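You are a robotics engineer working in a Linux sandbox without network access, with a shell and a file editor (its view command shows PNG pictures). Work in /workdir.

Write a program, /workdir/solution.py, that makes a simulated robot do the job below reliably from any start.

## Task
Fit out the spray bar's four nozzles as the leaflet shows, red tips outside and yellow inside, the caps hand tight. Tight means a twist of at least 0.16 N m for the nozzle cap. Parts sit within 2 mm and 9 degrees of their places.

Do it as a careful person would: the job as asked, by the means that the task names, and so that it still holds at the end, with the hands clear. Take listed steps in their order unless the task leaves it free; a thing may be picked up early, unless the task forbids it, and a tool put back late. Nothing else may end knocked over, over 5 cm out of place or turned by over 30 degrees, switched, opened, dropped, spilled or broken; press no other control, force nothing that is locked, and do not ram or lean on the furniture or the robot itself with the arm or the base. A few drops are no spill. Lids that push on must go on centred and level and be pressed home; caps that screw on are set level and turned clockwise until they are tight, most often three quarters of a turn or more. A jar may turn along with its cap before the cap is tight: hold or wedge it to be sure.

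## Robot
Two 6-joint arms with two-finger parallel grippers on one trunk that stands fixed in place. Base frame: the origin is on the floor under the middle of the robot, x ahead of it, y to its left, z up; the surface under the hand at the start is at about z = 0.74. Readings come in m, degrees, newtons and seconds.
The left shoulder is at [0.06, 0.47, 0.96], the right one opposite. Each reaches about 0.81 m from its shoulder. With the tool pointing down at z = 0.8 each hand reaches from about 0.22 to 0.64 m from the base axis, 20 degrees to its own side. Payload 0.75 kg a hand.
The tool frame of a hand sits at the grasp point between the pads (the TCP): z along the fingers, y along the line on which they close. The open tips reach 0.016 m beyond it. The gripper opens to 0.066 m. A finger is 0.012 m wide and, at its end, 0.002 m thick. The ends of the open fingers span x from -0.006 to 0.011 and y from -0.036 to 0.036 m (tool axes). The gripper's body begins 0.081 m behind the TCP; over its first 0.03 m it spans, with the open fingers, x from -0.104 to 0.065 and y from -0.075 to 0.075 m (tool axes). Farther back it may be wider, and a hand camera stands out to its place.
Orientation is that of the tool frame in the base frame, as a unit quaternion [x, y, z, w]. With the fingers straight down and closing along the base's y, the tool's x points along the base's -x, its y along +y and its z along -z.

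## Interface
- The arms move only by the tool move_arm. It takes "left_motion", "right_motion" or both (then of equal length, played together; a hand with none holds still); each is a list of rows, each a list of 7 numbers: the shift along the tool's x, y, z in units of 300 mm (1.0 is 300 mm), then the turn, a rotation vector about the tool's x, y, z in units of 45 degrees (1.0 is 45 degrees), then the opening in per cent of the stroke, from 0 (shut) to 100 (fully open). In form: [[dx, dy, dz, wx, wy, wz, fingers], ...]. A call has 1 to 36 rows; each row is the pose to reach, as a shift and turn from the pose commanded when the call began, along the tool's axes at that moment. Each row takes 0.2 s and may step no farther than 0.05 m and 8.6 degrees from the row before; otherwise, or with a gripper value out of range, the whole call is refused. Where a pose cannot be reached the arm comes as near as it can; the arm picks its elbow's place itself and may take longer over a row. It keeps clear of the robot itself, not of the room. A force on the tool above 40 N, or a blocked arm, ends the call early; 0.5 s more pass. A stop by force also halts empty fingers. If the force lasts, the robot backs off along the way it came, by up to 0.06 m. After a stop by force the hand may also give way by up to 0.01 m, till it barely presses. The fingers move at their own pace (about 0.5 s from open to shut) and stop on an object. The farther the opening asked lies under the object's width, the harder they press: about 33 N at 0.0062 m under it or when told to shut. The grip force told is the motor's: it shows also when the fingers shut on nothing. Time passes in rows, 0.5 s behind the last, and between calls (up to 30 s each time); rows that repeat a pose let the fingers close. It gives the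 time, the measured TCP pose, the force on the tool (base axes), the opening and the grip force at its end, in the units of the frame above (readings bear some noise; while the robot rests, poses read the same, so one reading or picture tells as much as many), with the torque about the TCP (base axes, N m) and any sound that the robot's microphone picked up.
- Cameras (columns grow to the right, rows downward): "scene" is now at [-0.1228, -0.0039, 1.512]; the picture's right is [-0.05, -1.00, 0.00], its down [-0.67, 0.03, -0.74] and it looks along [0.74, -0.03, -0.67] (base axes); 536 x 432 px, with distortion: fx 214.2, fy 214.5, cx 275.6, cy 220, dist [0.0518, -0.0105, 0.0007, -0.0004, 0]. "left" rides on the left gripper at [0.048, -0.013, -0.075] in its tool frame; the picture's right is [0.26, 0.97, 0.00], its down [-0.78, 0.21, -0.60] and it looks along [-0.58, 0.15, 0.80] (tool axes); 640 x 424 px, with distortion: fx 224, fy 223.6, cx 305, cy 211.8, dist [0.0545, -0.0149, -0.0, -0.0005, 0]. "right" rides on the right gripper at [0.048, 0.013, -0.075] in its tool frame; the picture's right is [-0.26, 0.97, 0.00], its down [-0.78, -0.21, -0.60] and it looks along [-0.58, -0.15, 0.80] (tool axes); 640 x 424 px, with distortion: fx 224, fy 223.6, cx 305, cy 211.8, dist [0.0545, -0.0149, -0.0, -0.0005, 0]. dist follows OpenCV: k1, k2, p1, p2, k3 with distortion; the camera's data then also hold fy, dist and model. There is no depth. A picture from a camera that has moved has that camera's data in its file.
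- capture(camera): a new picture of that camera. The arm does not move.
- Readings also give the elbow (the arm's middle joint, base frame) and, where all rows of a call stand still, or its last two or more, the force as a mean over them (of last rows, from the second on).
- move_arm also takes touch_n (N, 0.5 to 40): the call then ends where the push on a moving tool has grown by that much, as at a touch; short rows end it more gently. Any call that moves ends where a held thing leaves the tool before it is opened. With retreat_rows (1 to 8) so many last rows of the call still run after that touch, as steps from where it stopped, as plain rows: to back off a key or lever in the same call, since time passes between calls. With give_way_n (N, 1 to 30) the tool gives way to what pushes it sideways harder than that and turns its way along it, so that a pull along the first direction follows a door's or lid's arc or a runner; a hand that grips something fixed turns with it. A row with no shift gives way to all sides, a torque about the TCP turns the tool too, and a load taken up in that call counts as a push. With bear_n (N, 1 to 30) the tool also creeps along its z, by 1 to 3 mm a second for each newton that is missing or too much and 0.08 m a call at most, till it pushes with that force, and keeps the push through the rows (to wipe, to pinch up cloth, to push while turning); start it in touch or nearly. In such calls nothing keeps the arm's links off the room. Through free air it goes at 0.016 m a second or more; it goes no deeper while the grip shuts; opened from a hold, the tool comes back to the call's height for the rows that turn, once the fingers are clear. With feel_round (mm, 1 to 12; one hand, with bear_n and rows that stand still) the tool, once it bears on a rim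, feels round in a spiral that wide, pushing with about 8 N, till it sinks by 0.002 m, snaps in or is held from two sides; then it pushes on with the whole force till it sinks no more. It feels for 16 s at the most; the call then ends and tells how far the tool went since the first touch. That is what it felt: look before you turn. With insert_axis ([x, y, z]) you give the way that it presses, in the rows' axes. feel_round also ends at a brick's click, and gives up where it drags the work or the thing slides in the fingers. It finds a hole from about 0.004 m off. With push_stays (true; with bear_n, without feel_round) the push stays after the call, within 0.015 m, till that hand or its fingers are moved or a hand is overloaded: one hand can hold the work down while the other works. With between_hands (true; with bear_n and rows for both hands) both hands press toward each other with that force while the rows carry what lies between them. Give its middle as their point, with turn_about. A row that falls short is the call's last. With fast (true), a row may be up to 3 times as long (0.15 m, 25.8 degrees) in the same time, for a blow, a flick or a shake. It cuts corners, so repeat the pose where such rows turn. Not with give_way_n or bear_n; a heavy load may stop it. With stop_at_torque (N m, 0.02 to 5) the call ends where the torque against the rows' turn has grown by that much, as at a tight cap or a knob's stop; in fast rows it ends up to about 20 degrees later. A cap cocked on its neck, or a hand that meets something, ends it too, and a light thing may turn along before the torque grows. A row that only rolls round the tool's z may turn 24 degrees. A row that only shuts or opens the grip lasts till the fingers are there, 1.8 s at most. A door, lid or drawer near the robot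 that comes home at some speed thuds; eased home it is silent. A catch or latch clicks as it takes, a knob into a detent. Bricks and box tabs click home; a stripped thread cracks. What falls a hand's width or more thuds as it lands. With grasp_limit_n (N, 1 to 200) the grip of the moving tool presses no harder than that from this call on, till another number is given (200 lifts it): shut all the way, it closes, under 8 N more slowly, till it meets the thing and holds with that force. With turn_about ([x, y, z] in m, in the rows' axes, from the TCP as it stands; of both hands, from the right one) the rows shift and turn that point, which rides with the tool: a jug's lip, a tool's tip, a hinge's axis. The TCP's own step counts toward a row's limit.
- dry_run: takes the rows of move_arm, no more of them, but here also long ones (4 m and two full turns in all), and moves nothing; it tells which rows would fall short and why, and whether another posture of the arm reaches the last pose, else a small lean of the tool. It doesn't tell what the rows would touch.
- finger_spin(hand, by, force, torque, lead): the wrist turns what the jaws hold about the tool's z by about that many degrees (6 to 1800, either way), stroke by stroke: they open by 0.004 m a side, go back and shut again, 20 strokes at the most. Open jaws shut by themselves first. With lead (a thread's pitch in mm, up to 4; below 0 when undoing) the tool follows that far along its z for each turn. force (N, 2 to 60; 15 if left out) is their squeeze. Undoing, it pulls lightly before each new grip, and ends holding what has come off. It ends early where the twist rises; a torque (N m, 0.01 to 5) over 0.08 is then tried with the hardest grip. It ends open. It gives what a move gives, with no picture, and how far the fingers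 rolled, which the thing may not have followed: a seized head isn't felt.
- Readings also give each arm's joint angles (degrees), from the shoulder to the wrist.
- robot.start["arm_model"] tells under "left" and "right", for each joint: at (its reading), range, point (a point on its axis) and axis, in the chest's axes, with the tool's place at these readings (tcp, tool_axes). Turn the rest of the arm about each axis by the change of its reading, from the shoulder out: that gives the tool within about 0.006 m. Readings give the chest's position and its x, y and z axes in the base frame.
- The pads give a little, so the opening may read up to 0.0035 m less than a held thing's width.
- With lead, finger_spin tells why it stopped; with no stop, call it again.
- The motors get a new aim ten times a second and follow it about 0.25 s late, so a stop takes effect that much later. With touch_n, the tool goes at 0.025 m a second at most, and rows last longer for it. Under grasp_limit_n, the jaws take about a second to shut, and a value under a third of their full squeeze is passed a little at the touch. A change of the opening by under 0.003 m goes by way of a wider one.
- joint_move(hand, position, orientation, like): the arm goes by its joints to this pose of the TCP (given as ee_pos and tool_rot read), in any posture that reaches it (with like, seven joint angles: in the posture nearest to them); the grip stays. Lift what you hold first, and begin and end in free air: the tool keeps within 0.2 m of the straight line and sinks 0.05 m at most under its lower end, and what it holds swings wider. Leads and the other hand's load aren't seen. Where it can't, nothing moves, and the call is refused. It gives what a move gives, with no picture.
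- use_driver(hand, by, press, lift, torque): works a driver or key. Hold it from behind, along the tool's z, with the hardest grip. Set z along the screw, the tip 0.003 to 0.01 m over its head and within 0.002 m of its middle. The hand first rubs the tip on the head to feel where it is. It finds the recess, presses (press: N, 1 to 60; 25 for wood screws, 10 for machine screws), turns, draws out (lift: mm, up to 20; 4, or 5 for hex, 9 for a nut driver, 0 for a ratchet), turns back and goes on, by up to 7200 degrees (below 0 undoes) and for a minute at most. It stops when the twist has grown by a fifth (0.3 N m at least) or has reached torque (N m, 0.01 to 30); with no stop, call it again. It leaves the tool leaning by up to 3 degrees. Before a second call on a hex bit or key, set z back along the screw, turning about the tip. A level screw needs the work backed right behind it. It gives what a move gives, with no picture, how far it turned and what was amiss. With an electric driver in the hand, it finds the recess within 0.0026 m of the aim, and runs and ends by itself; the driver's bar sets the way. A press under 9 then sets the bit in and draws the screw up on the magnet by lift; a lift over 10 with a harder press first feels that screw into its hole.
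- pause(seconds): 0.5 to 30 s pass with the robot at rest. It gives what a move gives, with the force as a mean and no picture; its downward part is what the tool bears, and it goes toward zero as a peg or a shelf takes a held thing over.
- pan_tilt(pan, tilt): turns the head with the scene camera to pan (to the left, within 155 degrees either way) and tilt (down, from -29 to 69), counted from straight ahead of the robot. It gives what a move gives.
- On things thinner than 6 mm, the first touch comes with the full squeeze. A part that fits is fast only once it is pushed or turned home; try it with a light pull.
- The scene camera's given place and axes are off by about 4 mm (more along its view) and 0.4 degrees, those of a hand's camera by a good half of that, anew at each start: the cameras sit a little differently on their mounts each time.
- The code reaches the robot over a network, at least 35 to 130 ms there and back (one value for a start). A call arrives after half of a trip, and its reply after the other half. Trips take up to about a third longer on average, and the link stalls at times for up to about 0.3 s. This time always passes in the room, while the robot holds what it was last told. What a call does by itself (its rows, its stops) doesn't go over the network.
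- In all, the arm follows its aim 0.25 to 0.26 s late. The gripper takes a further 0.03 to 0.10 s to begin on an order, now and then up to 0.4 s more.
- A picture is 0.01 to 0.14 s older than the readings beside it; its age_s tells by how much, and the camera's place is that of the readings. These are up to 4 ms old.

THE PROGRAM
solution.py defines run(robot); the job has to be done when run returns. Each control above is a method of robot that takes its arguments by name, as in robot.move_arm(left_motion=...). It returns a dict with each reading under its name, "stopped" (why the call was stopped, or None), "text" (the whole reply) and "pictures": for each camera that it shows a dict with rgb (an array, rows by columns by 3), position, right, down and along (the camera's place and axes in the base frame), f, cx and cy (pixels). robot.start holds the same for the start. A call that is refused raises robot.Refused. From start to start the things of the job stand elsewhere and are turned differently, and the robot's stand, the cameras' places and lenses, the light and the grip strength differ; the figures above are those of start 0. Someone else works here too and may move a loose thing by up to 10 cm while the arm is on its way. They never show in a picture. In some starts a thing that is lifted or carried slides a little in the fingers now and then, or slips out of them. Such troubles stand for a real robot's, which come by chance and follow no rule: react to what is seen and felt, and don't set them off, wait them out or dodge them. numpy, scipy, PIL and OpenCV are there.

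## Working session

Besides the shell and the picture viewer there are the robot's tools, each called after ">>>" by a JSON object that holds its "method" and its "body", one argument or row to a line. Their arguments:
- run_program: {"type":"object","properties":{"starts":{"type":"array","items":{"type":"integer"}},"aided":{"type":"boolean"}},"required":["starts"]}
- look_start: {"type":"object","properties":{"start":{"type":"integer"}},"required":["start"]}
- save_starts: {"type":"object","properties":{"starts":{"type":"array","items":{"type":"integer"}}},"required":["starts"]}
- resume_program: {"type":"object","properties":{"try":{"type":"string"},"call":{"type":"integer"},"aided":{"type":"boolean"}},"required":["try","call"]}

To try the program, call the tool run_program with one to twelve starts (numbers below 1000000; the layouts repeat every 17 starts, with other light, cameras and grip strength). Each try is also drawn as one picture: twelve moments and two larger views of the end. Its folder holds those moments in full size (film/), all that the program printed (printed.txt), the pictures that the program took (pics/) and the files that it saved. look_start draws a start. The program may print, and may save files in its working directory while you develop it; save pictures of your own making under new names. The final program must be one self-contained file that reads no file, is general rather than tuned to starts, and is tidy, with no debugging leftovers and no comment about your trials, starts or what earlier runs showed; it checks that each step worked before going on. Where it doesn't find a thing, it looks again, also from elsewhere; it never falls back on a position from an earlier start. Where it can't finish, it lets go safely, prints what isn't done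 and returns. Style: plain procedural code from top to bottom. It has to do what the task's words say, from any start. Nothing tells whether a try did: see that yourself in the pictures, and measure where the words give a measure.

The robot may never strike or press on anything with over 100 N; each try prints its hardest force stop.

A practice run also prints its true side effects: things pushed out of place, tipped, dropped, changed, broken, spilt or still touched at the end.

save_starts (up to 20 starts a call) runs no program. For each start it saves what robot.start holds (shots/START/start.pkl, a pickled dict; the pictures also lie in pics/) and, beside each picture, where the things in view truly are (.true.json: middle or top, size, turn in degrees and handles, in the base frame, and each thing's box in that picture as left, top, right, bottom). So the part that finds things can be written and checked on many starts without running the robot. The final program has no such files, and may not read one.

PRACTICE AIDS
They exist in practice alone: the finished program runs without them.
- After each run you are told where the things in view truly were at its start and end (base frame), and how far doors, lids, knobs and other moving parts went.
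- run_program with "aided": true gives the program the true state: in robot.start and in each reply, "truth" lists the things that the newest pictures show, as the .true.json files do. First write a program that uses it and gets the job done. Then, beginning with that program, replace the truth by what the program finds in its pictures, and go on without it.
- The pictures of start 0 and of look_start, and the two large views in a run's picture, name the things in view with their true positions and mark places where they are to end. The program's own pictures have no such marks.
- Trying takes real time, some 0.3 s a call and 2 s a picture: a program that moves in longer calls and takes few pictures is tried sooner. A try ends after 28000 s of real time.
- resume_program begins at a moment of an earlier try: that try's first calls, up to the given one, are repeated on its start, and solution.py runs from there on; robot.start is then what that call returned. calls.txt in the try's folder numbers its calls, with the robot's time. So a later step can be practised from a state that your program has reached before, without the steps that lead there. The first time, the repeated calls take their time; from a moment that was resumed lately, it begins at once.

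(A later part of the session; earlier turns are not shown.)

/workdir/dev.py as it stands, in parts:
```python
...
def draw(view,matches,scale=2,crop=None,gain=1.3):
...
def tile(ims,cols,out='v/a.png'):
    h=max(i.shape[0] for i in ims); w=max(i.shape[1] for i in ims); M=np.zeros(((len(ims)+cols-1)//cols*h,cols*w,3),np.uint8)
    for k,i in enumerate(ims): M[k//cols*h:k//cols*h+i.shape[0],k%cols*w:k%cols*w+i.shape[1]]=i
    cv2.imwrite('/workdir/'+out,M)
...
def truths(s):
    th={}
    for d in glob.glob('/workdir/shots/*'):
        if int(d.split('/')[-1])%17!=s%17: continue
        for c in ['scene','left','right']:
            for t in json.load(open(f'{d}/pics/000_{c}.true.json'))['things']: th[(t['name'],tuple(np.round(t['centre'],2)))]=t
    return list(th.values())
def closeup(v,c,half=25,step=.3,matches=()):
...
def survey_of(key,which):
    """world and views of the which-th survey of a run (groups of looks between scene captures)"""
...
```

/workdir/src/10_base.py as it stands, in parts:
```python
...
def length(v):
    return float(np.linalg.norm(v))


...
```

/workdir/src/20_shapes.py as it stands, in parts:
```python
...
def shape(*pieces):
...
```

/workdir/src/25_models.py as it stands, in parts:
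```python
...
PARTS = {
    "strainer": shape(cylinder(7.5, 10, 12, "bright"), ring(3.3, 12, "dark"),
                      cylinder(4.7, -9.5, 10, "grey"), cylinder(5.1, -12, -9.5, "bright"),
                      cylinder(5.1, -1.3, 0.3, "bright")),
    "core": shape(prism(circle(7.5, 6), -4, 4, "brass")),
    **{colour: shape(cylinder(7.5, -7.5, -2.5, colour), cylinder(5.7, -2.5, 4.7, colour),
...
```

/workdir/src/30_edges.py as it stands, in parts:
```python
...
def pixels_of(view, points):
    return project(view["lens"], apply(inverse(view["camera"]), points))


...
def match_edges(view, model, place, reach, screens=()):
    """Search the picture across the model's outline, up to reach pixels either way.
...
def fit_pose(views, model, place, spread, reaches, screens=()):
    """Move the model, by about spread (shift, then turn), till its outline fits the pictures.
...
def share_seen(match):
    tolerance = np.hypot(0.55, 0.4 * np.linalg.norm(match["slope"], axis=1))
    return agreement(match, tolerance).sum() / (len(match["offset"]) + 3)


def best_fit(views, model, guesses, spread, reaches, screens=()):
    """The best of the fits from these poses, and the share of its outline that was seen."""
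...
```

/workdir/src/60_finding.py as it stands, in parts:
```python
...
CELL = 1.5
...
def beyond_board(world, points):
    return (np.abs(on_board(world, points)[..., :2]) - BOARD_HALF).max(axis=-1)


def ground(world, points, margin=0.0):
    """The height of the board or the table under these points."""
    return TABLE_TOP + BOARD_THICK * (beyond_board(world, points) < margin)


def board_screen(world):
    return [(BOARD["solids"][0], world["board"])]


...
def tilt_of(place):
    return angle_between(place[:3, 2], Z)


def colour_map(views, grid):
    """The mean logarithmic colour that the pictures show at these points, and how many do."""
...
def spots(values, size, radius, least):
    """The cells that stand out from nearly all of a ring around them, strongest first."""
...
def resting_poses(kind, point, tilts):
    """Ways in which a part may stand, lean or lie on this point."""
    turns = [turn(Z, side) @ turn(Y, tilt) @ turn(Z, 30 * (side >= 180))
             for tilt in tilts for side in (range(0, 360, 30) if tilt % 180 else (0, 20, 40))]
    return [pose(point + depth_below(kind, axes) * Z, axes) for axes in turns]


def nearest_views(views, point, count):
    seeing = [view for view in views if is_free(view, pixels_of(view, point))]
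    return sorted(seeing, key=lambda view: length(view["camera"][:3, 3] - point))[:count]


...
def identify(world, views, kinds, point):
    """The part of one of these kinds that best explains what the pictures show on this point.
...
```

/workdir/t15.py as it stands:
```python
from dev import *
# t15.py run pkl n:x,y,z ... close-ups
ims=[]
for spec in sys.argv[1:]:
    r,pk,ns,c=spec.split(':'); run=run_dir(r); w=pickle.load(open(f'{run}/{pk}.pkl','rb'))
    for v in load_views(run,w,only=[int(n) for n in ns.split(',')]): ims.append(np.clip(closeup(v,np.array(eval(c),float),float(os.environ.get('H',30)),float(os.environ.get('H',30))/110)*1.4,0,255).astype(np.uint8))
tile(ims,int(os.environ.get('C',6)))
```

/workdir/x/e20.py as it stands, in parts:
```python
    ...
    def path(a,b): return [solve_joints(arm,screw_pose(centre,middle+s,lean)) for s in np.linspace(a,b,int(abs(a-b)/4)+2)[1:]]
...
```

```bash
cd /workdir && grep -h "on neck .* cap " runs/034_start68/notes.txt | grep -v "neck [0-9]* \(core\|red\|yel\|str\)" | sed 's/  */ /g' | cut -c1-100 | head -24; H=40 C=4 python3 t15.py 034_start68:s14:240,241,260,261:530,65,808 034_start68:s12:$(grep -h "on neck [0-9]* cap " runs/034_start68/notes.txt | head -1 | awk '{print $3","$3+1}'):530,245,808 034_start72:s14:$(grep -h "on neck [0-9]* cap " runs/034_start72/notes.txt | sed -n 5p | awk '{print $3","$3+1}'):530,15,808; cat src/30_edges.py
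```

```text
 on neck 201 cap 0.72 [0.06 0.42 0.09] other 0.71 [0.06 1.22 1.16] 1.17 T:red 530,245,811 t0 y104;ca
 on neck 205 cap 0.69 [ 0.09 0.32 -4.05] other 0.57 [ 0.27 -1.07 -2.56] 13.56 T:red 530,245,811 t0 y
 on neck 217 cap 0.62 [ 0.05 0.25 -0.2 ] other 0.64 [-0.07 0.97 0.67] 4.08 T:yel 529,156,811 t0 y-60
 on neck 221 cap 0.64 [ 0.4 0.04 -4.08] other 0.65 [ 1.1 -0.22 -4.27] 2.48 T:yel 531,155,811 t0 y-64
 on neck 225 cap 0.63 [ 0.2 0.25 -4.12] other 0.5 [ 0.59 -2.98 -2.49] 28.28 T:yel 530,155,811 t0 y-6
 on neck 229 cap 0.62 [ 0.3 0.29 -4.34] other 0.5 [ 1.11 -2.2 -2.2 ] 23.33 T:yel 530,155,811 t0 y-64
 on neck 240 cap 0.38 [-0.22 -0.06 -0.53] other 0.39 [-0.62 -0.08 1.54] 4.29 T:yel 530,65,811 t0 y-1
 on neck 260 cap 0.43 [-0.35 -0.04 0.03] other 0.44 [-0.79 -0.05 1.58] 2.92 T:yel 530,65,811 t0 y-11
 on neck 280 cap 0.41 [ 0.02 -0.15 0. ] other 0.4 [-0.5 -0.3 1.16] 5.16 T:yel 530,65,811 t0 y-118;ca
 on neck 300 cap 0.41 [-0.03 -0.22 -0.29] other 0.42 [-0.18 -0.23 1.12] 2.9 T:yel 530,65,811 t0 y-11
 on neck 320 cap 0.4 [-0.11 -0.28 -0.55] other 0.42 [-0.35 -0.53 0.79] 2.5 T:yel 530,65,811 t0 y-118
 on neck 340 cap 0.43 [-0.19 -0.25 -0.41] other 0.47 [-0.31 -0.44 0.92] 4.9 T:yel 530,66,811 t0 y-11
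 on neck 360 cap 0.4 [ 0.1 -0.29 -1.1 ] other 0.44 [ 0.29 -0.39 0.51] 5.02 T:yel 531,66,811 t0 y-119
 on neck 380 cap 0.45 [ 0.09 -0.12 -1.05] other 0.47 [ 0.06 -0.07 0.35] 3.0 T:yel 531,66,811 t0 y-11
 on neck 413 cap 0.41 [ 0.03 -0. -5. ] other 0.4 [-0.65 0.56 -1.62] 2.61 T:yel 530,66,811 t0 y-118;c
 on neck 423 cap 0.42 [-0.04 -0.07 -4.42] other 0.42 [-0.34 0.03 -2.77] 1.73 T:yel 530,66,811 t0 y-1
 on neck 433 cap 0.43 [ 0.02 -0.15 -4.53] other 0.4 [-0.39 0.08 -2.48] 2.29 T:yel 530,65,811 t0 y-11
 on neck 443 cap 0.37 [ 0.05 -0.27 -4.41] other 0.39 [-0.25 -0.6 -2.89] 6.69 T:yel 529,65,811 t0 y-1
 on neck 458 cap 0.4 [ 0.38 0.06 -4.15] other 0.34 [ 0.58 0.31 -2.76] 2.39 T:yel 530,66,811 t0 y-118
 on neck 478 cap 0.37 [ 0.25 -0.09 -4.25] other 0.37 [ 0.17 -0.01 -2.45] 2.79 T:yel 530,66,811 t0 y-
 on neck 498 cap 0.38 [ 0.06 -0.19 -4.53] other 0.37 [-0.43 -0.18 -1.96] 3.29 T:yel 529,65,811 t0 y-
 on neck 518 cap 0.39 [ 0.31 -0.07 -4.3 ] other 0.37 [ 0.43 -0.28 -3.38] 3.77 T:yel 530,66,811 t0 y-
# ---------------------------------------------------------------- pictures

def project(lens, points):
    """Pixels of points given in the camera's own frame."""
    fx, fy, cx, cy, k1, k2, p1, p2, k3 = lens
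    depth = np.maximum(points[..., 2], 1.0)
    x, y = points[..., 0] / depth, points[..., 1] / depth
    r2 = np.minimum(x * x + y * y, 4.0)
    radial = 1 + r2 * (k1 + r2 * (k2 + r2 * k3))
    inside = r2 < 4.0
    u = x * radial + inside * (2 * p1 * x * y + p2 * (r2 + 2 * x * x))
    v = y * radial + inside * (2 * p2 * x * y + p1 * (r2 + 2 * y * y))
    return np.stack([fx * u + cx, fy * v + cy], axis=-1)


def pixels_of(view, points):
    return project(view["lens"], apply(inverse(view["camera"]), points))


def rays_of(view, pixels):
    fx, fy, cx, cy = view["lens"][:4]
    matrix = np.array([[fx, 0, cx], [0, fy, cy], [0, 0, 1]])
    flat = cv2.undistortPoints(np.reshape(pixels, (-1, 1, 2)).astype(float), matrix,
                               view["lens"][4:])[:, 0]
    return unit(np.c_[flat, np.ones(len(flat))]) @ view["camera"][:3, :3].T


def sample(image, pixels):
    """The image's values at an (n, m, 2) array of pixels."""
    return cv2.remap(image, pixels.astype(np.float32), None, cv2.INTER_LINEAR)


def is_free(view, pixels):
    """Which pixels lie in the picture and clear of the fingers."""
    rows, columns = view["free"].shape
    u = np.clip(np.rint(pixels[..., 0]), 0, columns - 1).astype(int)
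    v = np.clip(np.rint(pixels[..., 1]), 0, rows - 1).astype(int)
    return view["free"][v, u] > 0


def strongest(change, colour, steps, favour):
    """Place, strength and index of the best edge along each row of colour changes."""
    strength = (colour @ change.transpose(0, 2, 1)).max(axis=1)
    before, middle, after = strength[:, :-2], strength[:, 1:-1], strength[:, 2:]
    peaks = np.where((middle >= before) & (middle > after), np.maximum(middle, 0), 0)
    best = np.arange(len(peaks)), (peaks * favour).argmax(axis=1)
    bend = np.minimum(before[best] - 2 * middle[best] + after[best], -1e-6)
    offset = steps[best[1]] + np.clip(0.25 * (before[best] - after[best]) / bend, -0.25, 0.25)
    return offset, np.where((peaks * favour)[best] > 0, peaks[best], 0), best[1]


def match_edges(view, model, place, reach, screens=()):
    """Search the picture across the model's outline, up to reach pixels either way.

    Gives the edge points, how many pixels each moves outward per mm of shift, the offsets at
    which edges were found, and how clear these are (0 to 1). Screens are (solid, pose) pairs
    that may stand in front.
    """
    eye = view["camera"][:3, 3]
    chosen, across = outline(model, apply(inverse(place), eye))
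    points = apply(place, model["rows"][chosen, 0])
    keep = is_free(view, pixels_of(view, points))
    for solid, frame in screens:
        keep &= entry_along(solid, apply(inverse(frame), eye), (points - eye) @ frame[:3, :3]) > 0.98
    chosen, points, across = chosen[keep], points[keep], across[keep] @ place[:3, :3].T
    if not len(chosen):
        return {"points": points, "slope": points, "offset": np.zeros(0), "clear": np.zeros(0),
                "chosen": chosen}
    spread = pixels_of(view, points[:, None] + 0.05 * np.vstack([np.zeros(3), np.eye(3)]))
    pixels, per_mm = spread[:, 0], (spread[:, 1:] - spread[:, :1]) / 0.05
    along = unit(np.einsum("nk,nkp->np", model["rows"][chosen, 1] @ place[:3, :3].T, per_mm))
    normal = along[:, ::-1] * (1, -1)
    normal *= np.sign(np.einsum("nk,nkp,np->n", across, per_mm, normal))[:, None]
    steps = np.arange(-reach - 1.5, reach + 1.51, 0.5)
    line = pixels[:, None] + steps[:, None] * normal[:, None]
    profile = 25 + sum(sample(view["smooth"], line + side * along[:, None]) / 3.0
                       for side in (-1, 0, 1))
    change, level = profile[:, 4:] - profile[:, :-4], profile[:, 2:-2]
    colour, steps = model["colour"][chosen], steps[3:-3]
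    rough, _, best = strongest(change / level, colour, steps, np.exp(-0.7 * (steps / reach) ** 2))
    level = level[np.arange(len(best)), best + 1][:, None]
    offset, strength, _ = strongest(change / level, colour, steps,
                                    np.abs(steps - rough[:, None]) < 1.3)
    clear = np.clip((strength - 0.03) / 0.12, 0, 1)
    clear *= is_free(view, pixels + offset[:, None] * normal)
    return {"points": points, "slope": np.einsum("nkp,np->nk", per_mm, normal), "offset": offset,
            "clear": clear, "chosen": chosen}


def twist_rows(match, centre):
    """Pixels that each edge moves for a shift and a small turn about the centre."""
    return np.c_[match["slope"], np.cross(match["points"] - centre, match["slope"])]


def robust_step(rows, offsets, clear, state, spread, tolerance):
    """The step that best explains the offsets, with state kept to about its spread."""
    prior = np.diag(1.0 / np.asarray(spread, float) ** 2)
    step = np.zeros(rows.shape[1])
    for scale in tolerance * np.array([3, 2, 1.4, 1, 1, 1]):
        weight = clear / (1 + ((offsets - rows @ step) / scale) ** 2) ** 2
        step = np.linalg.solve((rows.T * weight) @ rows + prior,
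                               rows.T @ (weight * offsets) - prior @ state)
    return step


def agreement(match, tolerance=1.0):
    return match["clear"] * np.exp(-0.5 * (match["offset"] / tolerance) ** 2)


def joined(matches):
    return {key: np.concatenate([match[key] for match in matches]) for key in matches[0]}


def fit_pose(views, model, place, spread, reaches, screens=()):
    """Move the model, by about spread (shift, then turn), till its outline fits the pictures.

    Of several pictures each has a little play, as its camera's place is not known exactly.
    """
    plays = np.repeat([view.get("play", 0.5 * (len(views) > 1)) for view in views], 3)
    spread = np.maximum(np.r_[spread, plays], 1e-6)
    state = np.zeros(len(spread))
    for reach in reaches:
        matches = [match_edges({**view, "camera": shifted(view["camera"], -play)}, model, place,
                               reach, screens) for view, play in zip(views, state[6:].reshape(-1, 3))]
        match = joined(matches)
        rows = np.c_[twist_rows(match, place[:3, 3]), block_diag(*[m["slope"] for m in matches])]
        step = robust_step(rows, match["offset"], match["clear"], state, spread, reach / 3)
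        match["offset"] = match["offset"] - rows @ step
        state += step
        place = pose(place[:3, 3] + step[:3], rotation(step[3:6]) @ place[:3, :3])
    return place, match


def share_seen(match):
    tolerance = np.hypot(0.55, 0.4 * np.linalg.norm(match["slope"], axis=1))
    return agreement(match, tolerance).sum() / (len(match["offset"]) + 3)


def best_fit(views, model, guesses, spread, reaches, screens=()):
    """The best of the fits from these poses, and the share of its outline that was seen."""
    for stage, kept in ((reaches[:2], 5), (reaches[1:], 1)):
        fits = [fit_pose(views, model, guess, spread, stage, screens) for guess in guesses]
        fits = sorted(fits, key=lambda fit: -share_seen(fit[1]))[:kept]
        guesses = [place for place, _ in fits]
    return guesses[0], share_seen(fits[0][1])
```

View /workdir/v/a.png

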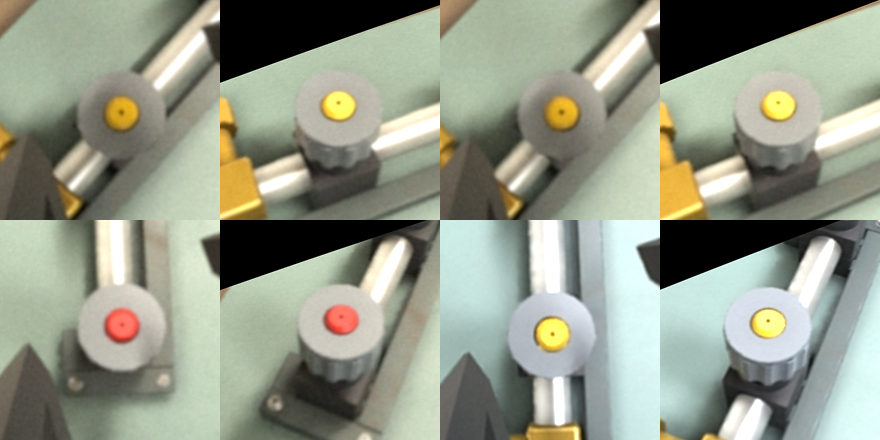

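```bash
cd /workdir && sed -n 1,22p src/20_shapes.py; python3 - <<'E'
import glob,re,collections
for d in sorted(glob.glob('runs/03[1234]_*')):
    N=open(d+'/notes.txt').read().split('\n'); l=[x for x in N if x.startswith('parts')][0]
    G=collections.defaultdict(list)
    for k,s,t in re.findall(r'(\w+) (\d\.\d+) t(\d+)',l): G[k].append(float(s))
    out=[]
    for k,n in (('str',4),('cor',4),('red',2),('yel',2),('cap',4)):
        v=sorted(G[k])[::-1]+[0]*5; out.append('%s %.2f|%.2f'%(k,v[n-1],v[n]))
    R=collections.defaultdict(list); last=[]
    for x in N:
        if x.startswith('  refit'): last.append(float(x.split()[2]))
        elif x.startswith('  pick'): R[x.split()[2][:3]]+=last; last=[]
        elif x.startswith('TROUBLE'): last=[]
    bar=sorted(float(x.split()[-1]) for x in N if x.startswith('  neck'))
    print(d[5:],*out,' refit',*['%.2f'%min(R[k] or [9]) for k in ('str','cor','cap')],'bar',bar[:3])
E
```

```text
# ---------------------------------------------------------------- shapes
# A shape is a set of convex solids with sample points along their edges. An edge's tone gives the
# ways in which the (logarithmic) colour may change across it, from the inside to the outside.

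TONES = {
    "dark": [(0.33, 0.33, 0.33)] * 2, "bright": [(-0.33, -0.33, -0.33)] * 2,
    "green": [(1.0, -1.0, 0.0)] * 2, "red": [(-0.6, 0.6, 0.0), (-0.4, 0.0, 0.0)],
    "yellow": [(-0.5, -0.35, 0.55), (-0.5, 0.0, 0.0)], "blue": [(0.6, 0.0, -0.6)] * 2,
    "brass": [(-0.3, -0.4, 0.7), (-0.4, 0.0, 0.0)], "grey": [(0.1, 1.25, -0.35), (-0.55, 0.6, -1.0)],
}


def circle(radius, count=24):
    angles = 2 * np.pi * np.arange(count) / count
    return radius * np.c_[np.cos(angles), np.sin(angles)]


def prism(corners, low, high, tone, place=np.eye(4), spacing=2.0):
    """A convex polygon (corners anticlockwise) drawn out along z."""
    corners = np.c_[corners, np.zeros(len(corners))]
    following = np.roll(corners, -1, axis=0)
    normals = unit(np.cross(following - corners, Z))
031_start51 str 0.66|0.00 cor 0.63|0.00 red 0.84|0.00 yel 0.71|0.00 cap 0.65|0.48  refit 0.85 0.39 0.65 bar [0.28, 0.29, 0.31]
031_start52 str 0.70|0.00 cor 0.66|0.00 red 0.75|0.49 yel 0.71|0.00 cap 0.67|0.00  refit 0.74 0.75 0.64 bar [0.23, 0.26, 0.29]
031_start53 str 0.72|0.00 cor 0.70|0.00 red 0.79|0.00 yel 0.72|0.00 cap 0.59|0.00  refit 0.76 0.80 0.69 bar [0.28, 0.3, 0.32]
031_start54 str 0.68|0.00 cor 0.72|0.00 red 0.65|0.00 yel 0.78|0.00 cap 0.63|0.00  refit 0.85 0.71 9.00 bar [0.37, 0.43, 0.47]
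031_start55 str 0.51|0.43 cor 0.82|0.00 red 0.73|0.00 yel 0.81|0.00 cap 0.53|0.46  refit 0.50 0.81 0.65 bar [0.28, 0.29, 0.29]
031_start56 str 0.74|0.44 cor 0.76|0.00 red 0.81|0.00 yel 0.87|0.00 cap 0.56|0.44  refit 0.83 0.78 0.74 bar [0.22, 0.26, 0.3]
031_start57 str 0.68|0.44 cor 0.71|0.00 red 0.70|0.50 yel 0.74|0.00 cap 0.60|0.00  refit 0.74 0.51 0.51 bar [0.24, 0.28, 0.29]
031_start61 str 0.57|0.00 cor 0.77|0.00 red 0.70|0.00 yel 0.79|0.00 cap 0.69|0.48  refit 0.34 9.00 9.00 bar [0.45, 0.46, 0.5]
031_start66 str 0.61|0.00 cor 0.68|0.00 red 0.67|0.45 yel 0.73|0.00 cap 0.55|0.46  refit 0.70 0.69 0.49 bar [0.29, 0.3, 0.31]
031_start67 str 0.72|0.45 cor 0.75|0.00 red 0.74|0.46 yel 0.80|0.00 cap 0.64|0.51  refit 0.91 0.71 9.00 bar [0.46, 0.49, 0.49]
032_start55 str 0.53|0.43 cor 0.83|0.00 red 0.73|0.00 yel 0.81|0.00 cap 0.53|0.51  refit 9.00 0.76 9.00 bar []
032_start58 str 0.69|0.00 cor 0.66|0.00 red 0.71|0.00 yel 0.00|0.00 cap 0.62|0.00  refit 9.00 0.73 9.00 bar []
032_start60 str 0.72|0.44 cor 0.76|0.00 red 0.85|0.00 yel 0.83|0.00 cap 0.67|0.45  refit 9.00 0.72 9.00 bar []
032_start64 str 0.64|0.00 cor 0.75|0.00 red 0.74|0.00 yel 0.82|0.00 cap 0.60|0.00  refit 9.00 0.54 9.00 bar []
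032_start65 str 0.72|0.00 cor 0.76|0.00 red 0.75|0.44 yel 0.81|0.00 cap 0.58|0.00  refit 9.00 0.72 9.00 bar []
032_start67 str 0.70|0.00 cor 0.73|0.00 red 0.74|0.46 yel 0.80|0.00 cap 0.65|0.49  refit 9.00 0.76 9.00 bar []
033_start55 str 0.53|0.43 cor 0.83|0.00 red 0.72|0.00 yel 0.81|0.00 cap 0.52|0.49  refit 0.44 0.81 0.61 bar [0.33, 0.37, 0.38]
033_start58 str 0.68|0.00 cor 0.63|0.00 red 0.72|0.00 yel 0.00|0.00 cap 0.61|0.00  refit 0.76 0.74 0.82 bar [0.37, 0.39, 0.44]
033_start60 str 0.72|0.44 cor 0.79|0.00 red 0.85|0.00 yel 0.82|0.00 cap 0.66|0.46  refit 0.48 0.87 0.69 bar [0.32, 0.47, 0.47]
033_start61 str 0.61|0.00 cor 0.78|0.00 red 0.71|0.00 yel 0.80|0.00 cap 0.69|0.47  refit 0.39 0.77 0.72 bar [0.31, 0.33, 0.35]
033_start64 str 0.63|0.00 cor 0.75|0.00 red 0.75|0.00 yel 0.83|0.00 cap 0.60|0.00  refit 0.71 0.77 0.76 bar [0.34, 0.41, 0.45]
033_start67 str 0.71|0.00 cor 0.73|0.00 red 0.75|0.47 yel 0.80|0.00 cap 0.64|0.50  refit 0.80 0.73 0.67 bar [0.38, 0.41, 0.41]
034_start68 str 0.63|0.00 cor 0.60|0.00 red 0.77|0.00 yel 0.68|0.00 cap 0.61|0.00  refit 0.91 0.69 0.53 bar [0.13, 0.22, 0.27]
034_start69 str 0.73|0.44 cor 0.75|0.00 red 0.80|0.48 yel 0.82|0.00 cap 0.62|0.00  refit 0.90 0.80 0.63 bar [0.14, 0.15, 0.15]
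034_start70 str 0.65|0.00 cor 0.65|0.00 red 0.74|0.00 yel 0.82|0.00 cap 0.57|0.00  refit 0.34 0.83 0.60 bar [0.23, 0.25, 0.3]
034_start71 str 0.70|0.00 cor 0.79|0.00 red 0.73|0.00 yel 0.84|0.00 cap 0.68|0.00  refit 0.88 0.71 0.50 bar [0.26, 0.26, 0.29]
034_start72 str 0.54|0.46 cor 0.74|0.00 red 0.79|0.00 yel 0.81|0.00 cap 0.60|0.53  refit 0.65 0.82 0.60 bar [0.22, 0.27, 0.31]
034_start73 str 0.72|0.00 cor 0.71|0.00 red 0.82|0.00 yel 0.69|0.00 cap 0.56|0.00  refit 0.78 0.75 0.65 bar [0.25, 0.27, 0.3]
034_start76 str 0.75|0.43 cor 0.80|0.00 red 0.76|0.49 yel 0.82|0.00 cap 0.63|0.00  refit 0.78 0.72 0.50 bar [0.29, 0.32, 0.33]
034_start78 str 0.60|0.45 cor 0.76|0.00 red 0.82|0.00 yel 0.86|0.00 cap 0.73|0.50  refit 0.49 0.84 0.77 bar [0.28, 0.3, 0.32]
034_start83 str 0.61|0.43 cor 0.77|0.00 red 0.74|0.44 yel 0.75|0.00 cap 0.63|0.47  refit 0.71 0.60 0.47 bar [0.22, 0.27, 0.27]
034_start84 str 0.68|0.00 cor 0.75|0.00 red 0.77|0.44 yel 0.81|0.00 cap 0.65|0.47  refit 0.65 0.73 0.69 bar [0.29, 0.29, 0.3]
```

```bash
cd /workdir && grep -h "^parts" runs/033_start58/notes.txt runs/028_start41/notes.txt | cut -c1-330; cat t33.py; python3 - <<'E'
from dev import *
w,V,T=survey_of('033_start58',0)
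for t in T:
    if 'yellow' in t['name'] or 'core' in t['name']: print(t['name'],t['centre'],t['tilt'],beyond_board(w,np.array(t['centre'])*1000))
print([(p['kind'],p['place'][:3,3],p['score']) for p in w['parts'] if p['kind'] in('yellow','core')], w['board'][:3,3])
print([(t['name'],t['centre']) for t in truths(7) if 'yellow' in t['name']])
E
```

```text
parts red 0.79 t0 red 0.72 t0 blu 0.79 t0 blu 0.64 t0 yel 0.60 t0 cor 0.69 t0 cor 0.79 t0 cor 0.78 t0 cor 0.63 t0 cap 0.65 t0 cap 0.65 t0 cap 0.61 t0 cap 0.62 t0 str 0.79 t0 str 0.76 t0 str 0.69 t0 str 0.68 t0
parts red 0.93 t0 red 0.94 t0 blu 0.90 t0 blu 0.90 t0 yel 0.93 t0 yel 0.92 t0 cor 0.89 t0 cor 0.79 t0 cor 0.80 t0 cor 0.80 t0 cap 0.74 t0 cap 0.69 t0 cap 0.71 t0 cap 0.77 t0 str 0.75 t0 str 0.77 t0 str 0.71 t0 str 0.76 t0
parts blu 0.92 t0 blu 0.89 t0 cap 0.74 t0 cap 0.73 t0 str 0.43 t134 str 0.43 t180
parts blu 0.92 t0 blu 0.89 t0 cap 0.74 t0 str 0.46 t134
parts blu 0.89 t0 blu 0.92 t0 cap 0.74 t0 cap 0.73 t0 str 0.44 t180
from dev import *
import dev
from multiprocessing import Pool
def ev(spec):
    key,which=spec.split(':'); f=f'/tmp/sv_{key}_{which}.pkl'
    if not os.path.exists(f):
        w,V,T=survey_of(key,int(which)); [v.pop('rgb') for v in V]; pickle.dump((w,V,T),open(f,'wb'))
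    world,views,T=pickle.load(open(f,'rb')); t0=time.time(); P=find_parts(world,views); out=[]; good=[]
    for t in T:
        c=np.array(t['centre'])*1000
        if c[2]>775: continue
        k=next(k for k in PARTS if k in t['name']); m=[p for p in P if length((p['place'][:3,3]-c)[:2])<11]
        P=[p for p in P if not any(p is q for q in m)]; tt=min(t['tilt'],180-t['tilt']) if k=='core' else t['tilt']
        if len(m)==1 and m[0]['kind']==k and tt<5 and tilt_of(m[0]['place'])<12 and m[0]['score']>.55: good.append(m[0]['score'])
        else: out.append('%s t%d -> %s'%(k[:3],tt,' '.join('%s %.2f t%d'%(p['kind'][:3],p['score'],tilt_of(p['place'])) for p in m) or 'MISSED %s'%c))
    return '%s %ds ok %d min %.2f | %s | false %s'%(spec[-4:],time.time()-t0,len(good),min(good),'; '.join(out),' '.join('%s %.2f b%d'%(p['kind'][:3],p['score'],beyond_board(world,p['place'][:3,3])) for p in P))
for r in Pool(2).imap(ev,[s if '_' in s else '031_start'+s for s in sys.argv[1:]]): print(r,flush=True)
swirl core [0.42, 0.011, 0.758] 0 -73.76632426036821
swirl core [0.544, 0.326, 0.758] 0 -6.560679392136478
yellow spray tip [0.384, -0.026, 0.761] 0 -37.61514009798691
swirl core [0.338, 0.232, 0.744] 0 7.32816734338985
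swirl core [0.501, 0.035, 0.758] 0 -145.13609350913413
yellow spray tip [0.471, -0.353, 0.748] 0 45.25611090466123
[('yellow', array([375.29, -24.52, 761.63]), np.float64(0.5964172840654725)), ('core', array([491.78,  36.94, 758.  ]), np.float64(0.6894964891013904)), ('core', array([411.04,  12.96, 757.89]), np.float64(0.7850248217588055)), ('core', array([534.16, 328.95, 757.97]), np.float64(0.783146502937307)), ('core', array([327.73, 233.89, 744.04]), np.float64(0.6316591118026101))] [496.23  12.36 754.  ]
[('yellow spray tip', [0.384, -0.026, 0.761])]
```

```bash
cd /workdir && python3 - <<'E'
from dev import *
w,V,T=survey_of('033_start58',0)
c=np.array([462,-351.5,740.]); vs=nearest_views(V,c+6*Z,6)
print([(v['n'],round(length(v['camera'][:3,3]-c))) for v in vs])
for kinds in (('yellow',),('core',)):
    p=identify(w,vs,kinds,c); print(p['kind'],p['score'],p['place'][:3,3],tilt_of(p['place']))
cells = np.stack(np.mgrid[-40:40:CELL, -40:40:CELL], axis=-1); grid=np.dstack([cells,np.zeros(cells.shape[:2])])+c
m,n=colour_map(V,grid+6*Z); val=m@np.float32((0.3, 0.7, -1)); print(n[26,26],val[26,14:40:2])
for least in (.03,.05,.08,.1,.15): print(least,[grid[s] for s in spots(val,2.5,13,least)])
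c2=np.array([375.3,-24.5,754]); g2=grid-c+c2; m,n=colour_map(V,g2+6*Z); print((m@np.float32((0.3, 0.7, -1)))[26,14:40:2])
tile([closeup(v,c+7*Z,25,.3) for v in vs]+[closeup(v,c2+7*Z,25,.3) for v in nearest_views(V,c2+6*Z,6)],6)
E
```

```text
[(24, 250), (20, 263), (21, 266), (19, 277), (25, 304), (22, 312)]
yellow 0.3463086208416021 [ 462.87 -348.73  747.24] 180.0
core 0.37122201641195474 [ 463.84 -350.85  743.99] 0.0
6 [0.24 0.23 0.24 0.24 0.33 0.41 0.36 0.6  0.64 0.53 0.33 0.24 0.24]
0.03 [array([ 465.5, -348. ,  740. ]), array([ 501.5, -313.5,  740. ])]
0.05 [array([ 465.5, -348. ,  740. ]), array([ 501.5, -313.5,  740. ])]
0.08 [array([ 465.5, -348. ,  740. ])]
0.1 [array([ 465.5, -348. ,  740. ])]
0.15 [array([ 465.5, -348. ,  740. ])]
[0.06 0.07 0.1  0.22 0.47 0.66 0.55 0.63 0.78 0.51 0.24 0.08 0.07]
```

View /workdir/v/a.png

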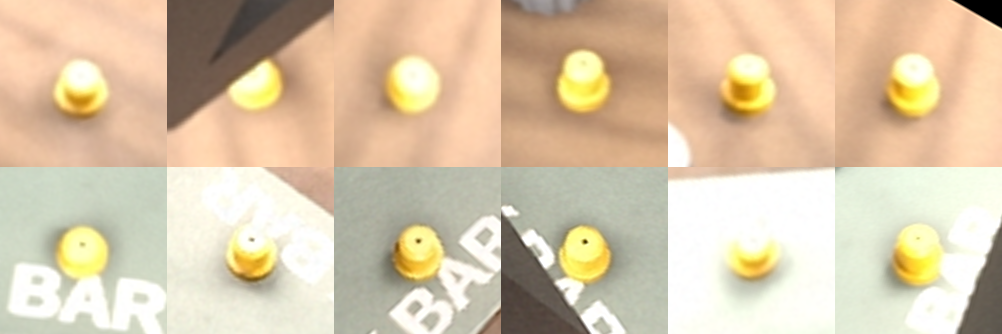

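```bash
cd /workdir
cat > t37.py <<'E'
from dev import *
from multiprocessing import Pool
def crop(v,c,r=48):
    u,w=np.rint(pixels_of(v,c)).astype(int); x0,y0=max(u-r,0),max(w-r,0); l=v['lens'].copy(); l[2]-=x0; l[3]-=y0
    f=v['free'][y0:w+r,x0:u+r].copy(); f[:2]=f[-2:]=0; f[:,:2]=f[:,-2:]=0
    return dict(smooth=v['smooth'][y0:w+r,x0:u+r].copy(),free=f,lens=l,camera=v['camera'],n=v['n'])
def ev(key):
    f=f'ds/p_{key}.pkl'
    if os.path.exists(f): return key
    w,V,T=survey_of(key,0); off=[]
    for t in T:
        c=np.array(t['centre'])*1000; d=[p['place'][:3,3]-c for p in w['parts'] if p['kind'] in t['name'] and p['score']>.55]
        d=[x for x in d if length(x)<18]
        if d: off.append((c,d[0]))
    A=np.array([[*c[:2],1] for c,_ in off]); M=np.linalg.lstsq(A,np.array([d[:2] for _,d in off]),rcond=None)[0]; D=[]
    for t in T:
        c=np.array(t['centre'])*1000; c[:2]+=np.r_[c[:2],1]@M; k=next(k for k in PARTS if k in t['name'])
        D.append(dict(key=key,kind=k,c=c,tilt=t['tilt'],board=w['board'],views=[crop(v,c) for v in nearest_views(V,c,8)]))
    pickle.dump(D,open(f,'wb')); return key
if __name__=='__main__':
    os.makedirs('ds',exist_ok=True); keys={}
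    for d in sorted(glob.glob('runs/03[1-9]_*')): keys[d.split('start')[1]]=d[5:]
    print(Pool(2).map(ev,list(keys.values())))
E
time python3 t37.py; du -sh ds
```

```text
['031_start51', '031_start52', '031_start53', '031_start54', '033_start55', '031_start56', '031_start57', '033_start61', '031_start66', '033_start67', '033_start58', '033_start60', '033_start64', '032_start65', '034_start68', '034_start69', '034_start70', '034_start71', '034_start72', '034_start73', '034_start76', '034_start78', '034_start83', '034_start84']
113M	ds
real	0m20.308s
user	0m36.496s
sys	0m1.228s
```

>>> {"method": "save_starts", "body": {
  "starts": [200,201,202,203,204,205,206,207,208,209,210,211,212,213,214,215,216,217,218,219]
}}

```text
shots/200: start.pkl, pics/000_scene.true.json, pics/000_right.true.json, pics/000_left.true.json
shots/201: start.pkl, pics/000_scene.true.json, pics/000_right.true.json, pics/000_left.true.json
shots/202: start.pkl, pics/000_scene.true.json, pics/000_right.true.json, pics/000_left.true.json
shots/203: start.pkl, pics/000_scene.true.json, pics/000_right.true.json, pics/000_left.true.json
shots/204: start.pkl, pics/000_scene.true.json, pics/000_right.true.json, pics/000_left.true.json
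shots/205: start.pkl, pics/000_scene.true.json, pics/000_right.true.json, pics/000_left.true.json
shots/206: start.pkl, pics/000_scene.true.json, pics/000_right.true.json, pics/000_left.true.json
shots/207: start.pkl, pics/000_scene.true.json, pics/000_right.true.json, pics/000_left.true.json
shots/208: start.pkl, pics/000_scene.true.json, pics/000_right.true.json, pics/000_left.true.json
shots/209: start.pkl, pics/000_scene.true.json, pics/000_right.true.json, pics/000_left.true.json
shots/210: start.pkl, pics/000_scene.true.json, pics/000_right.true.json, pics/000_left.true.json
shots/211: start.pkl, pics/000_scene.true.json, pics/000_right.true.json, pics/000_left.true.json
shots/212: start.pkl, pics/000_scene.true.json, pics/000_right.true.json, pics/000_left.true.json
shots/213: start.pkl, pics/000_scene.true.json, pics/000_right.true.json, pics/000_left.true.json
shots/214: start.pkl, pics/000_scene.true.json, pics/000_right.true.json, pics/000_left.true.json
shots/215: start.pkl, pics/000_scene.true.json, pics/000_right.true.json, pics/000_left.true.json
shots/216: start.pkl, pics/000_scene.true.json, pics/000_right.true.json, pics/000_left.true.json
shots/217: start.pkl, pics/000_scene.true.json, pics/000_right.true.json, pics/000_left.true.json
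shots/218: start.pkl, pics/000_scene.true.json, pics/000_right.true.json, pics/000_left.true.json
shots/219: start.pkl, pics/000_scene.true.json, pics/000_right.true.json, pics/000_left.true.json
```

>>> {"method": "save_starts", "body": {
  "starts": [220,221,222,223,224,225,226,227,228,229,230,231,232,233,234,235,236,237,238,239]
}}

```text
shots/220: start.pkl, pics/000_scene.true.json, pics/000_right.true.json, pics/000_left.true.json
shots/221: start.pkl, pics/000_scene.true.json, pics/000_right.true.json, pics/000_left.true.json
shots/222: start.pkl, pics/000_scene.true.json, pics/000_right.true.json, pics/000_left.true.json
shots/223: start.pkl, pics/000_scene.true.json, pics/000_right.true.json, pics/000_left.true.json
shots/224: start.pkl, pics/000_scene.true.json, pics/000_right.true.json, pics/000_left.true.json
shots/225: start.pkl, pics/000_scene.true.json, pics/000_right.true.json, pics/000_left.true.json
shots/226: start.pkl, pics/000_scene.true.json, pics/000_right.true.json, pics/000_left.true.json
shots/227: start.pkl, pics/000_scene.true.json, pics/000_right.true.json, pics/000_left.true.json
shots/228: start.pkl, pics/000_scene.true.json, pics/000_right.true.json, pics/000_left.true.json
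shots/229: start.pkl, pics/000_scene.true.json, pics/000_right.true.json, pics/000_left.true.json
shots/230: start.pkl, pics/000_scene.true.json, pics/000_right.true.json, pics/000_left.true.json
shots/231: start.pkl, pics/000_scene.true.json, pics/000_right.true.json, pics/000_left.true.json
shots/232: start.pkl, pics/000_scene.true.json, pics/000_right.true.json, pics/000_left.true.json
shots/233: start.pkl, pics/000_scene.true.json, pics/000_right.true.json, pics/000_left.true.json
shots/234: start.pkl, pics/000_scene.true.json, pics/000_right.true.json, pics/000_left.true.json
shots/235: start.pkl, pics/000_scene.true.json, pics/000_right.true.json, pics/000_left.true.json
shots/236: start.pkl, pics/000_scene.true.json, pics/000_right.true.json, pics/000_left.true.json
shots/237: start.pkl, pics/000_scene.true.json, pics/000_right.true.json, pics/000_left.true.json
shots/238: start.pkl, pics/000_scene.true.json, pics/000_right.true.json, pics/000_left.true.json
shots/239: start.pkl, pics/000_scene.true.json, pics/000_right.true.json, pics/000_left.true.json
```

>>> {"method": "save_starts", "body": {
  "starts": [240,241,242,243,244,245,246,247,248,249,250,251,252,253,254,255,256,257,258,259]
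}}

```text
shots/240: start.pkl, pics/000_scene.true.json, pics/000_right.true.json, pics/000_left.true.json
shots/241: start.pkl, pics/000_scene.true.json, pics/000_right.true.json, pics/000_left.true.json
shots/242: start.pkl, pics/000_scene.true.json, pics/000_right.true.json, pics/000_left.true.json
shots/243: start.pkl, pics/000_scene.true.json, pics/000_right.true.json, pics/000_left.true.json
shots/244: start.pkl, pics/000_scene.true.json, pics/000_right.true.json, pics/000_left.true.json
shots/245: start.pkl, pics/000_scene.true.json, pics/000_right.true.json, pics/000_left.true.json
shots/246: start.pkl, pics/000_scene.true.json, pics/000_right.true.json, pics/000_left.true.json
shots/247: start.pkl, pics/000_scene.true.json, pics/000_right.true.json, pics/000_left.true.json
shots/248: start.pkl, pics/000_scene.true.json, pics/000_right.true.json, pics/000_left.true.json
shots/249: start.pkl, pics/000_scene.true.json, pics/000_right.true.json, pics/000_left.true.json
shots/250: start.pkl, pics/000_scene.true.json, pics/000_right.true.json, pics/000_left.true.json
shots/251: start.pkl, pics/000_scene.true.json, pics/000_right.true.json, pics/000_left.true.json
shots/252: start.pkl, pics/000_scene.true.json, pics/000_right.true.json, pics/000_left.true.json
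shots/253: start.pkl, pics/000_scene.true.json, pics/000_right.true.json, pics/000_left.true.json
shots/254: start.pkl, pics/000_scene.true.json, pics/000_right.true.json, pics/000_left.true.json
shots/255: start.pkl, pics/000_scene.true.json, pics/000_right.true.json, pics/000_left.true.json
shots/256: start.pkl, pics/000_scene.true.json, pics/000_right.true.json, pics/000_left.true.json
shots/257: start.pkl, pics/000_scene.true.json, pics/000_right.true.json, pics/000_left.true.json
shots/258: start.pkl, pics/000_scene.true.json, pics/000_right.true.json, pics/000_left.true.json
shots/259: start.pkl, pics/000_scene.true.json, pics/000_right.true.json, pics/000_left.true.json
```

```bash
cd /workdir && cat > t38.py <<'E'
from dev import *
import dev
from multiprocessing import Pool
# level parts: score of the true hypothesis and of its rivals
D=[d for f in sorted(glob.glob('ds/p_*')) for d in pickle.load(open(f,'rb')) if d['tilt']%177<4 and d['kind'] in (sys.argv[1].split(',') if len(sys.argv)>1 else PARTS)]
def sc(d,kind,tilt):
    w={'board':d['board']}; p=d['c'].copy(); p[2]=ground(w,p)
    return best_fit(d['views'][:6],PARTS[kind],resting_poses(kind,p,[tilt])[:3 if kind=='core' else 1],[3,3,.15,0,0,.2],(6,4,3,2),board_screen(w))[1]
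def ev(i):
    d=D[i]; k=d['kind']; t=180*(d['tilt']>90); s=sc(d,k,t)
    return s,s-(sc(d,k,180-t) if k!='core' else sc(d,'yellow',180)),s-(sc(d,{'yellow':'core','core':'yellow'}[k],0) if k in('yellow','core') else 0)
def report():
    with Pool(2) as p: R=np.array(p.map(ev,range(len(D))))
    for k in PARTS:
        I=[i for i,d in enumerate(D) if d['kind']==k]
        if I: print(k,len(I),*['| %.2f '%R[I,j].mean()+' '.join('%.2f(%s)'%(R[i,j],D[i]['key'][9:]) for i in sorted(I,key=lambda i:R[i,j])[:4]) for j in range(3 if k in('yellow','core') else 2)],flush=True)
def tone(name,vs):
    for m in PARTS.values(): m['colour'][m['tone']==name]=vs
if __name__=='__main__': report()
E
time python3 t38.py; sed -n 22,100p src/20_shapes.py
```

```text
strainer 90 | 0.71 0.56(66) 0.60(83) 0.62(68) 0.64(51) | 0.43 0.31(61) 0.32(66) 0.32(78) 0.34(64)
core 87 | 0.79 0.60(68) 0.63(51) 0.64(70) 0.64(58) | 0.35 0.12(68) 0.18(52) 0.21(51) 0.22(58) | 0.41 0.28(52) 0.30(64) 0.31(68) 0.31(66)
red 48 | 0.78 0.65(54) 0.67(66) 0.69(57) 0.69(57) | 0.34 0.16(57) 0.16(55) 0.19(57) 0.22(55)
yellow 48 | 0.78 0.32(58) 0.59(58) 0.61(66) 0.67(68) | 0.32 -0.03(58) 0.05(66) 0.17(83) 0.18(73) | 0.11 -0.06(58) 0.01(57) 0.03(57) 0.03(58)
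blue 48 | 0.78 0.63(58) 0.70(64) 0.71(65) 0.71(54) | 0.38 0.22(58) 0.29(83) 0.30(65) 0.31(66)
cap 84 | 0.68 0.55(66) 0.57(70) 0.58(65) 0.58(65) | 0.22 0.14(71) 0.16(66) 0.16(70) 0.17(64)
    normals = unit(np.cross(following - corners, Z))
    rows = []
    for a, b, normal, before in zip(corners, following, normals, np.roll(normals, 1, axis=0)):
        for start, end, other in ((a + low * Z, b + low * Z, -Z), (a + high * Z, b + high * Z, Z),
                                  (a + low * Z, a + high * Z, before)):
            count = max(1, round(length(end - start) / spacing))
            rows += [(start + (end - start) * (k + 0.5) / count, unit(end - start),
                      unit(normal + other), normal, other) for k in range(count)]
    rows = np.array(rows) @ place[:3, :3].T
    rows[:, 0] += place[:3, 3]
    faces = np.vstack([normals, -Z, Z]) @ place[:3, :3].T
    levels = np.r_[(normals * corners).sum(axis=1), -low, high] + faces @ place[:3, 3]
    return {"rows": rows, "tone": tone, "faces": faces, "levels": levels}


def cylinder(radius, low, high, tone, place=np.eye(4)):
    return prism(circle(1.006 * radius), low, high, tone, place)


def box(x0, x1, y0, y1, low, high, tone, spacing=3.0):
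    return prism([(x0, y0), (x1, y0), (x1, y1), (x0, y1)], low, high, tone, spacing=spacing)


def ring(radius, height, tone, place=np.eye(4), count=24):
    """A circle that shows on a face, such as the mouth of a hole."""
    out = np.c_[circle(1.0, count), np.zeros(count)]
    up = np.tile(Z, (count, 1))
    rows = np.stack([radius * out + height * Z, np.cross(up, out), out, up, -up], axis=1)
    rows = rows @ place[:3, :3].T
    rows[:, 0] += place[:3, 3]
    return {"rows": rows, "tone": tone}


def line(start, end, outward, tone):
    count = round(length(np.subtract(end, start)))
    rows = [(point, unit(np.subtract(end, start)), outward, Z, -Z)
            for point in np.linspace(start, end, count + 1)[1:-1]]
    return {"rows": np.array(rows, float), "tone": tone}


def shape(*pieces):
    drawn = [piece for piece in pieces if piece["tone"]]
    counts = [len(piece["rows"]) for piece in drawn]
    return {
        "rows": np.concatenate([piece["rows"] for piece in drawn]),
        "tone": np.repeat([piece["tone"] for piece in drawn], counts),
        "colour": np.repeat([TONES[piece["tone"]] for piece in drawn], counts, axis=0),
        "painted": np.repeat(["faces" not in piece for piece in drawn], counts),
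        "solids": [piece for piece in pieces if "faces" in piece],
    }


def entry_along(solid, eye, rays):
    """How far along each ray it enters the solid (infinite where it misses)."""
    room = solid["levels"] - solid["faces"] @ eye
    speed = rays @ solid["faces"].T
    reach = room / np.where(np.abs(speed) < 1e-9, 1e-9, speed)
    enters = np.where(speed < -1e-9, reach, 0).max(axis=1)
    leaves = np.where(speed < -1e-9, np.inf, reach).min(axis=1)
    return np.where(enters < leaves, enters, np.inf)


def outline(model, eye):
    """The edge samples that stand out from this viewpoint, and their outward directions."""
    points, tangents, outward, first, second = model["rows"].transpose(1, 0, 2)
    rays = points - eye
    chosen = np.flatnonzero((first * rays).sum(axis=1) * (second * rays).sum(axis=1) < 0)
    rays, painted = rays[chosen], model["painted"][chosen]
    across = unit(np.cross(tangents[chosen], rays))
    across *= np.sign((across * outward[chosen]).sum(axis=1))[:, None]
    near = 1 - 0.5 / np.linalg.norm(rays, axis=1)
    seen = ~painted | (np.abs((first[chosen] * unit(rays)).sum(axis=1)) > 0.3)
    for solid in model["solids"]:
        alike = ~painted & (model["tone"][chosen] == solid["tone"])
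        entry = entry_along(solid, eye, rays + 0.7 * alike[:, None] * across)
        seen &= np.where(alike, np.isinf(entry), entry > near)
    return chosen[seen], across[seen]


real	0m18.489s
user	0m34.524s
sys	0m0.207s
```

```bash
cd /workdir && cat > t39.py <<'E'
import sys; sys.argv[1:]=['yellow,core']
from t38 import *
for vs in ([(-0.5,-0.35,0.55),(-0.25,-0.5,0)],[(-0.5,-0.35,0.55),(-0.1,-0.7,0.1)],[(-0.1,-0.7,0.55),(-0.5,-0.2,0)],[(-0.3,-0.55,0.55),(-0.2,-0.5,0)],[(-0.3,-0.25,0.4),(-0.2,-0.6,0.1)]):
    tone('yellow',vs); print(vs); report()
E
time python3 t39.py
```

```text
[(-0.5, -0.35, 0.55), (-0.25, -0.5, 0)]
core 87 | 0.79 0.60(68) 0.63(51) 0.64(70) 0.64(58) | 0.36 0.11(68) 0.17(51) 0.20(52) 0.21(70) | 0.41 0.22(68) 0.24(52) 0.24(58) 0.27(51)
yellow 48 | 0.80 0.55(58) 0.60(58) 0.71(66) 0.72(66) | 0.34 0.08(58) 0.19(66) 0.22(58) 0.23(83) | 0.13 0.01(57) 0.03(57) 0.04(70) 0.04(58)
[(-0.5, -0.35, 0.55), (-0.1, -0.7, 0.1)]
core 87 | 0.79 0.60(68) 0.63(51) 0.64(70) 0.64(58) | 0.36 0.11(68) 0.17(51) 0.19(52) 0.22(58) | 0.41 0.22(68) 0.24(52) 0.24(58) 0.27(51)
yellow 48 | 0.80 0.58(58) 0.59(58) 0.71(66) 0.73(66) | 0.34 0.08(58) 0.20(66) 0.20(58) 0.22(83) | 0.13 0.01(57) 0.03(58) 0.03(57) 0.04(70)
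[(-0.1, -0.7, 0.55), (-0.5, -0.2, 0)]
core 87 | 0.79 0.60(68) 0.63(51) 0.64(70) 0.64(58) | 0.37 0.11(68) 0.16(51) 0.20(52) 0.21(58) | 0.42 0.24(68) 0.24(52) 0.26(58) 0.29(66)
yellow 48 | 0.78 0.46(58) 0.61(58) 0.68(66) 0.70(57) | 0.34 0.03(58) 0.18(66) 0.22(83) 0.22(73) | 0.11 -0.02(57) -0.00(57) 0.01(70) 0.03(66)
[(-0.3, -0.55, 0.55), (-0.2, -0.5, 0)]
core 87 | 0.79 0.60(68) 0.63(51) 0.64(70) 0.64(58) | 0.36 0.12(68) 0.17(51) 0.19(52) 0.20(70) | 0.41 0.23(68) 0.24(58) 0.24(52) 0.28(51)
yellow 48 | 0.79 0.55(58) 0.61(58) 0.69(66) 0.72(52) | 0.34 0.07(58) 0.20(66) 0.22(58) 0.22(83) | 0.12 -0.00(57) 0.02(57) 0.03(70) 0.04(66)
[(-0.3, -0.25, 0.4), (-0.2, -0.6, 0.1)]
core 87 | 0.79 0.60(68) 0.63(51) 0.64(70) 0.64(58) | 0.37 0.12(68) 0.17(51) 0.19(52) 0.24(58) | 0.42 0.24(52) 0.25(68) 0.26(58) 0.29(66)
yellow 48 | 0.77 0.53(58) 0.56(58) 0.66(66) 0.66(66) | 0.34 0.01(58) 0.15(66) 0.19(83) 0.22(58) | 0.10 -0.01(57) -0.00(70) 0.00(58) 0.00(57)
real	1m3.912s
user	2m0.887s
sys	0m0.295s
```

```bash
cd /workdir && python3 - <<'E'
import sys; sys.argv[1:]=['yellow,core']
from t38 import *
ims=[]
for key,kind in (('58','yellow'),('66','yellow'),('57','yellow'),('68','core')):
    c=[d for d in D if d['key'].endswith(key) and d['kind']==kind]; d=min(c,key=lambda d:sc(d,kind,0)-(sc(d,'core',0) if key=='57' else 0))
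    w={'board':d['board']}; p=d['c'].copy(); p[2]=ground(w,p)
    pl,s=best_fit(d['views'][:6],PARTS[kind],resting_poses(kind,p,[0]),[3,3,.15,0,0,.2],(6,4,3,2),board_screen(w))
    S=[]
    for v in d['views'][:6]:
        q,m=fit_pose([v],PARTS[kind],pl,[2,2,0,0,0,0],(4,3,2),board_screen(w)); S.append('%.2f/%.1f'%(share_seen(m),length((q-pl)[:3,3])))
        c=pixels_of(v,pl[:3,3]); v['rgb']=v['smooth']; ims.append(draw(v,[match_edges(v,PARTS[kind],pl,2,board_screen(w))],6,(c[0]-13,c[1]-13,26,26),1.0))
    print(key,round(s,2),S)
tile(ims,6)
E
```

```text
58 0.32 ['0.23/0.8', '0.62/0.8', '0.22/0.6', '0.59/0.8', '0.26/1.5', '0.25/0.3']
66 0.61 ['0.82/0.8', '0.56/0.9', '0.50/0.6', '0.59/0.8', '0.61/0.5', '0.53/0.9']
57 0.74 ['0.77/0.6', '0.72/0.6', '0.77/0.9', '0.79/1.2', '0.65/0.8', '0.66/0.7']
68 0.6 ['0.78/0.2', '0.30/0.5', '0.49/0.4', '0.73/0.2', '0.57/0.7', '0.48/0.1']
```

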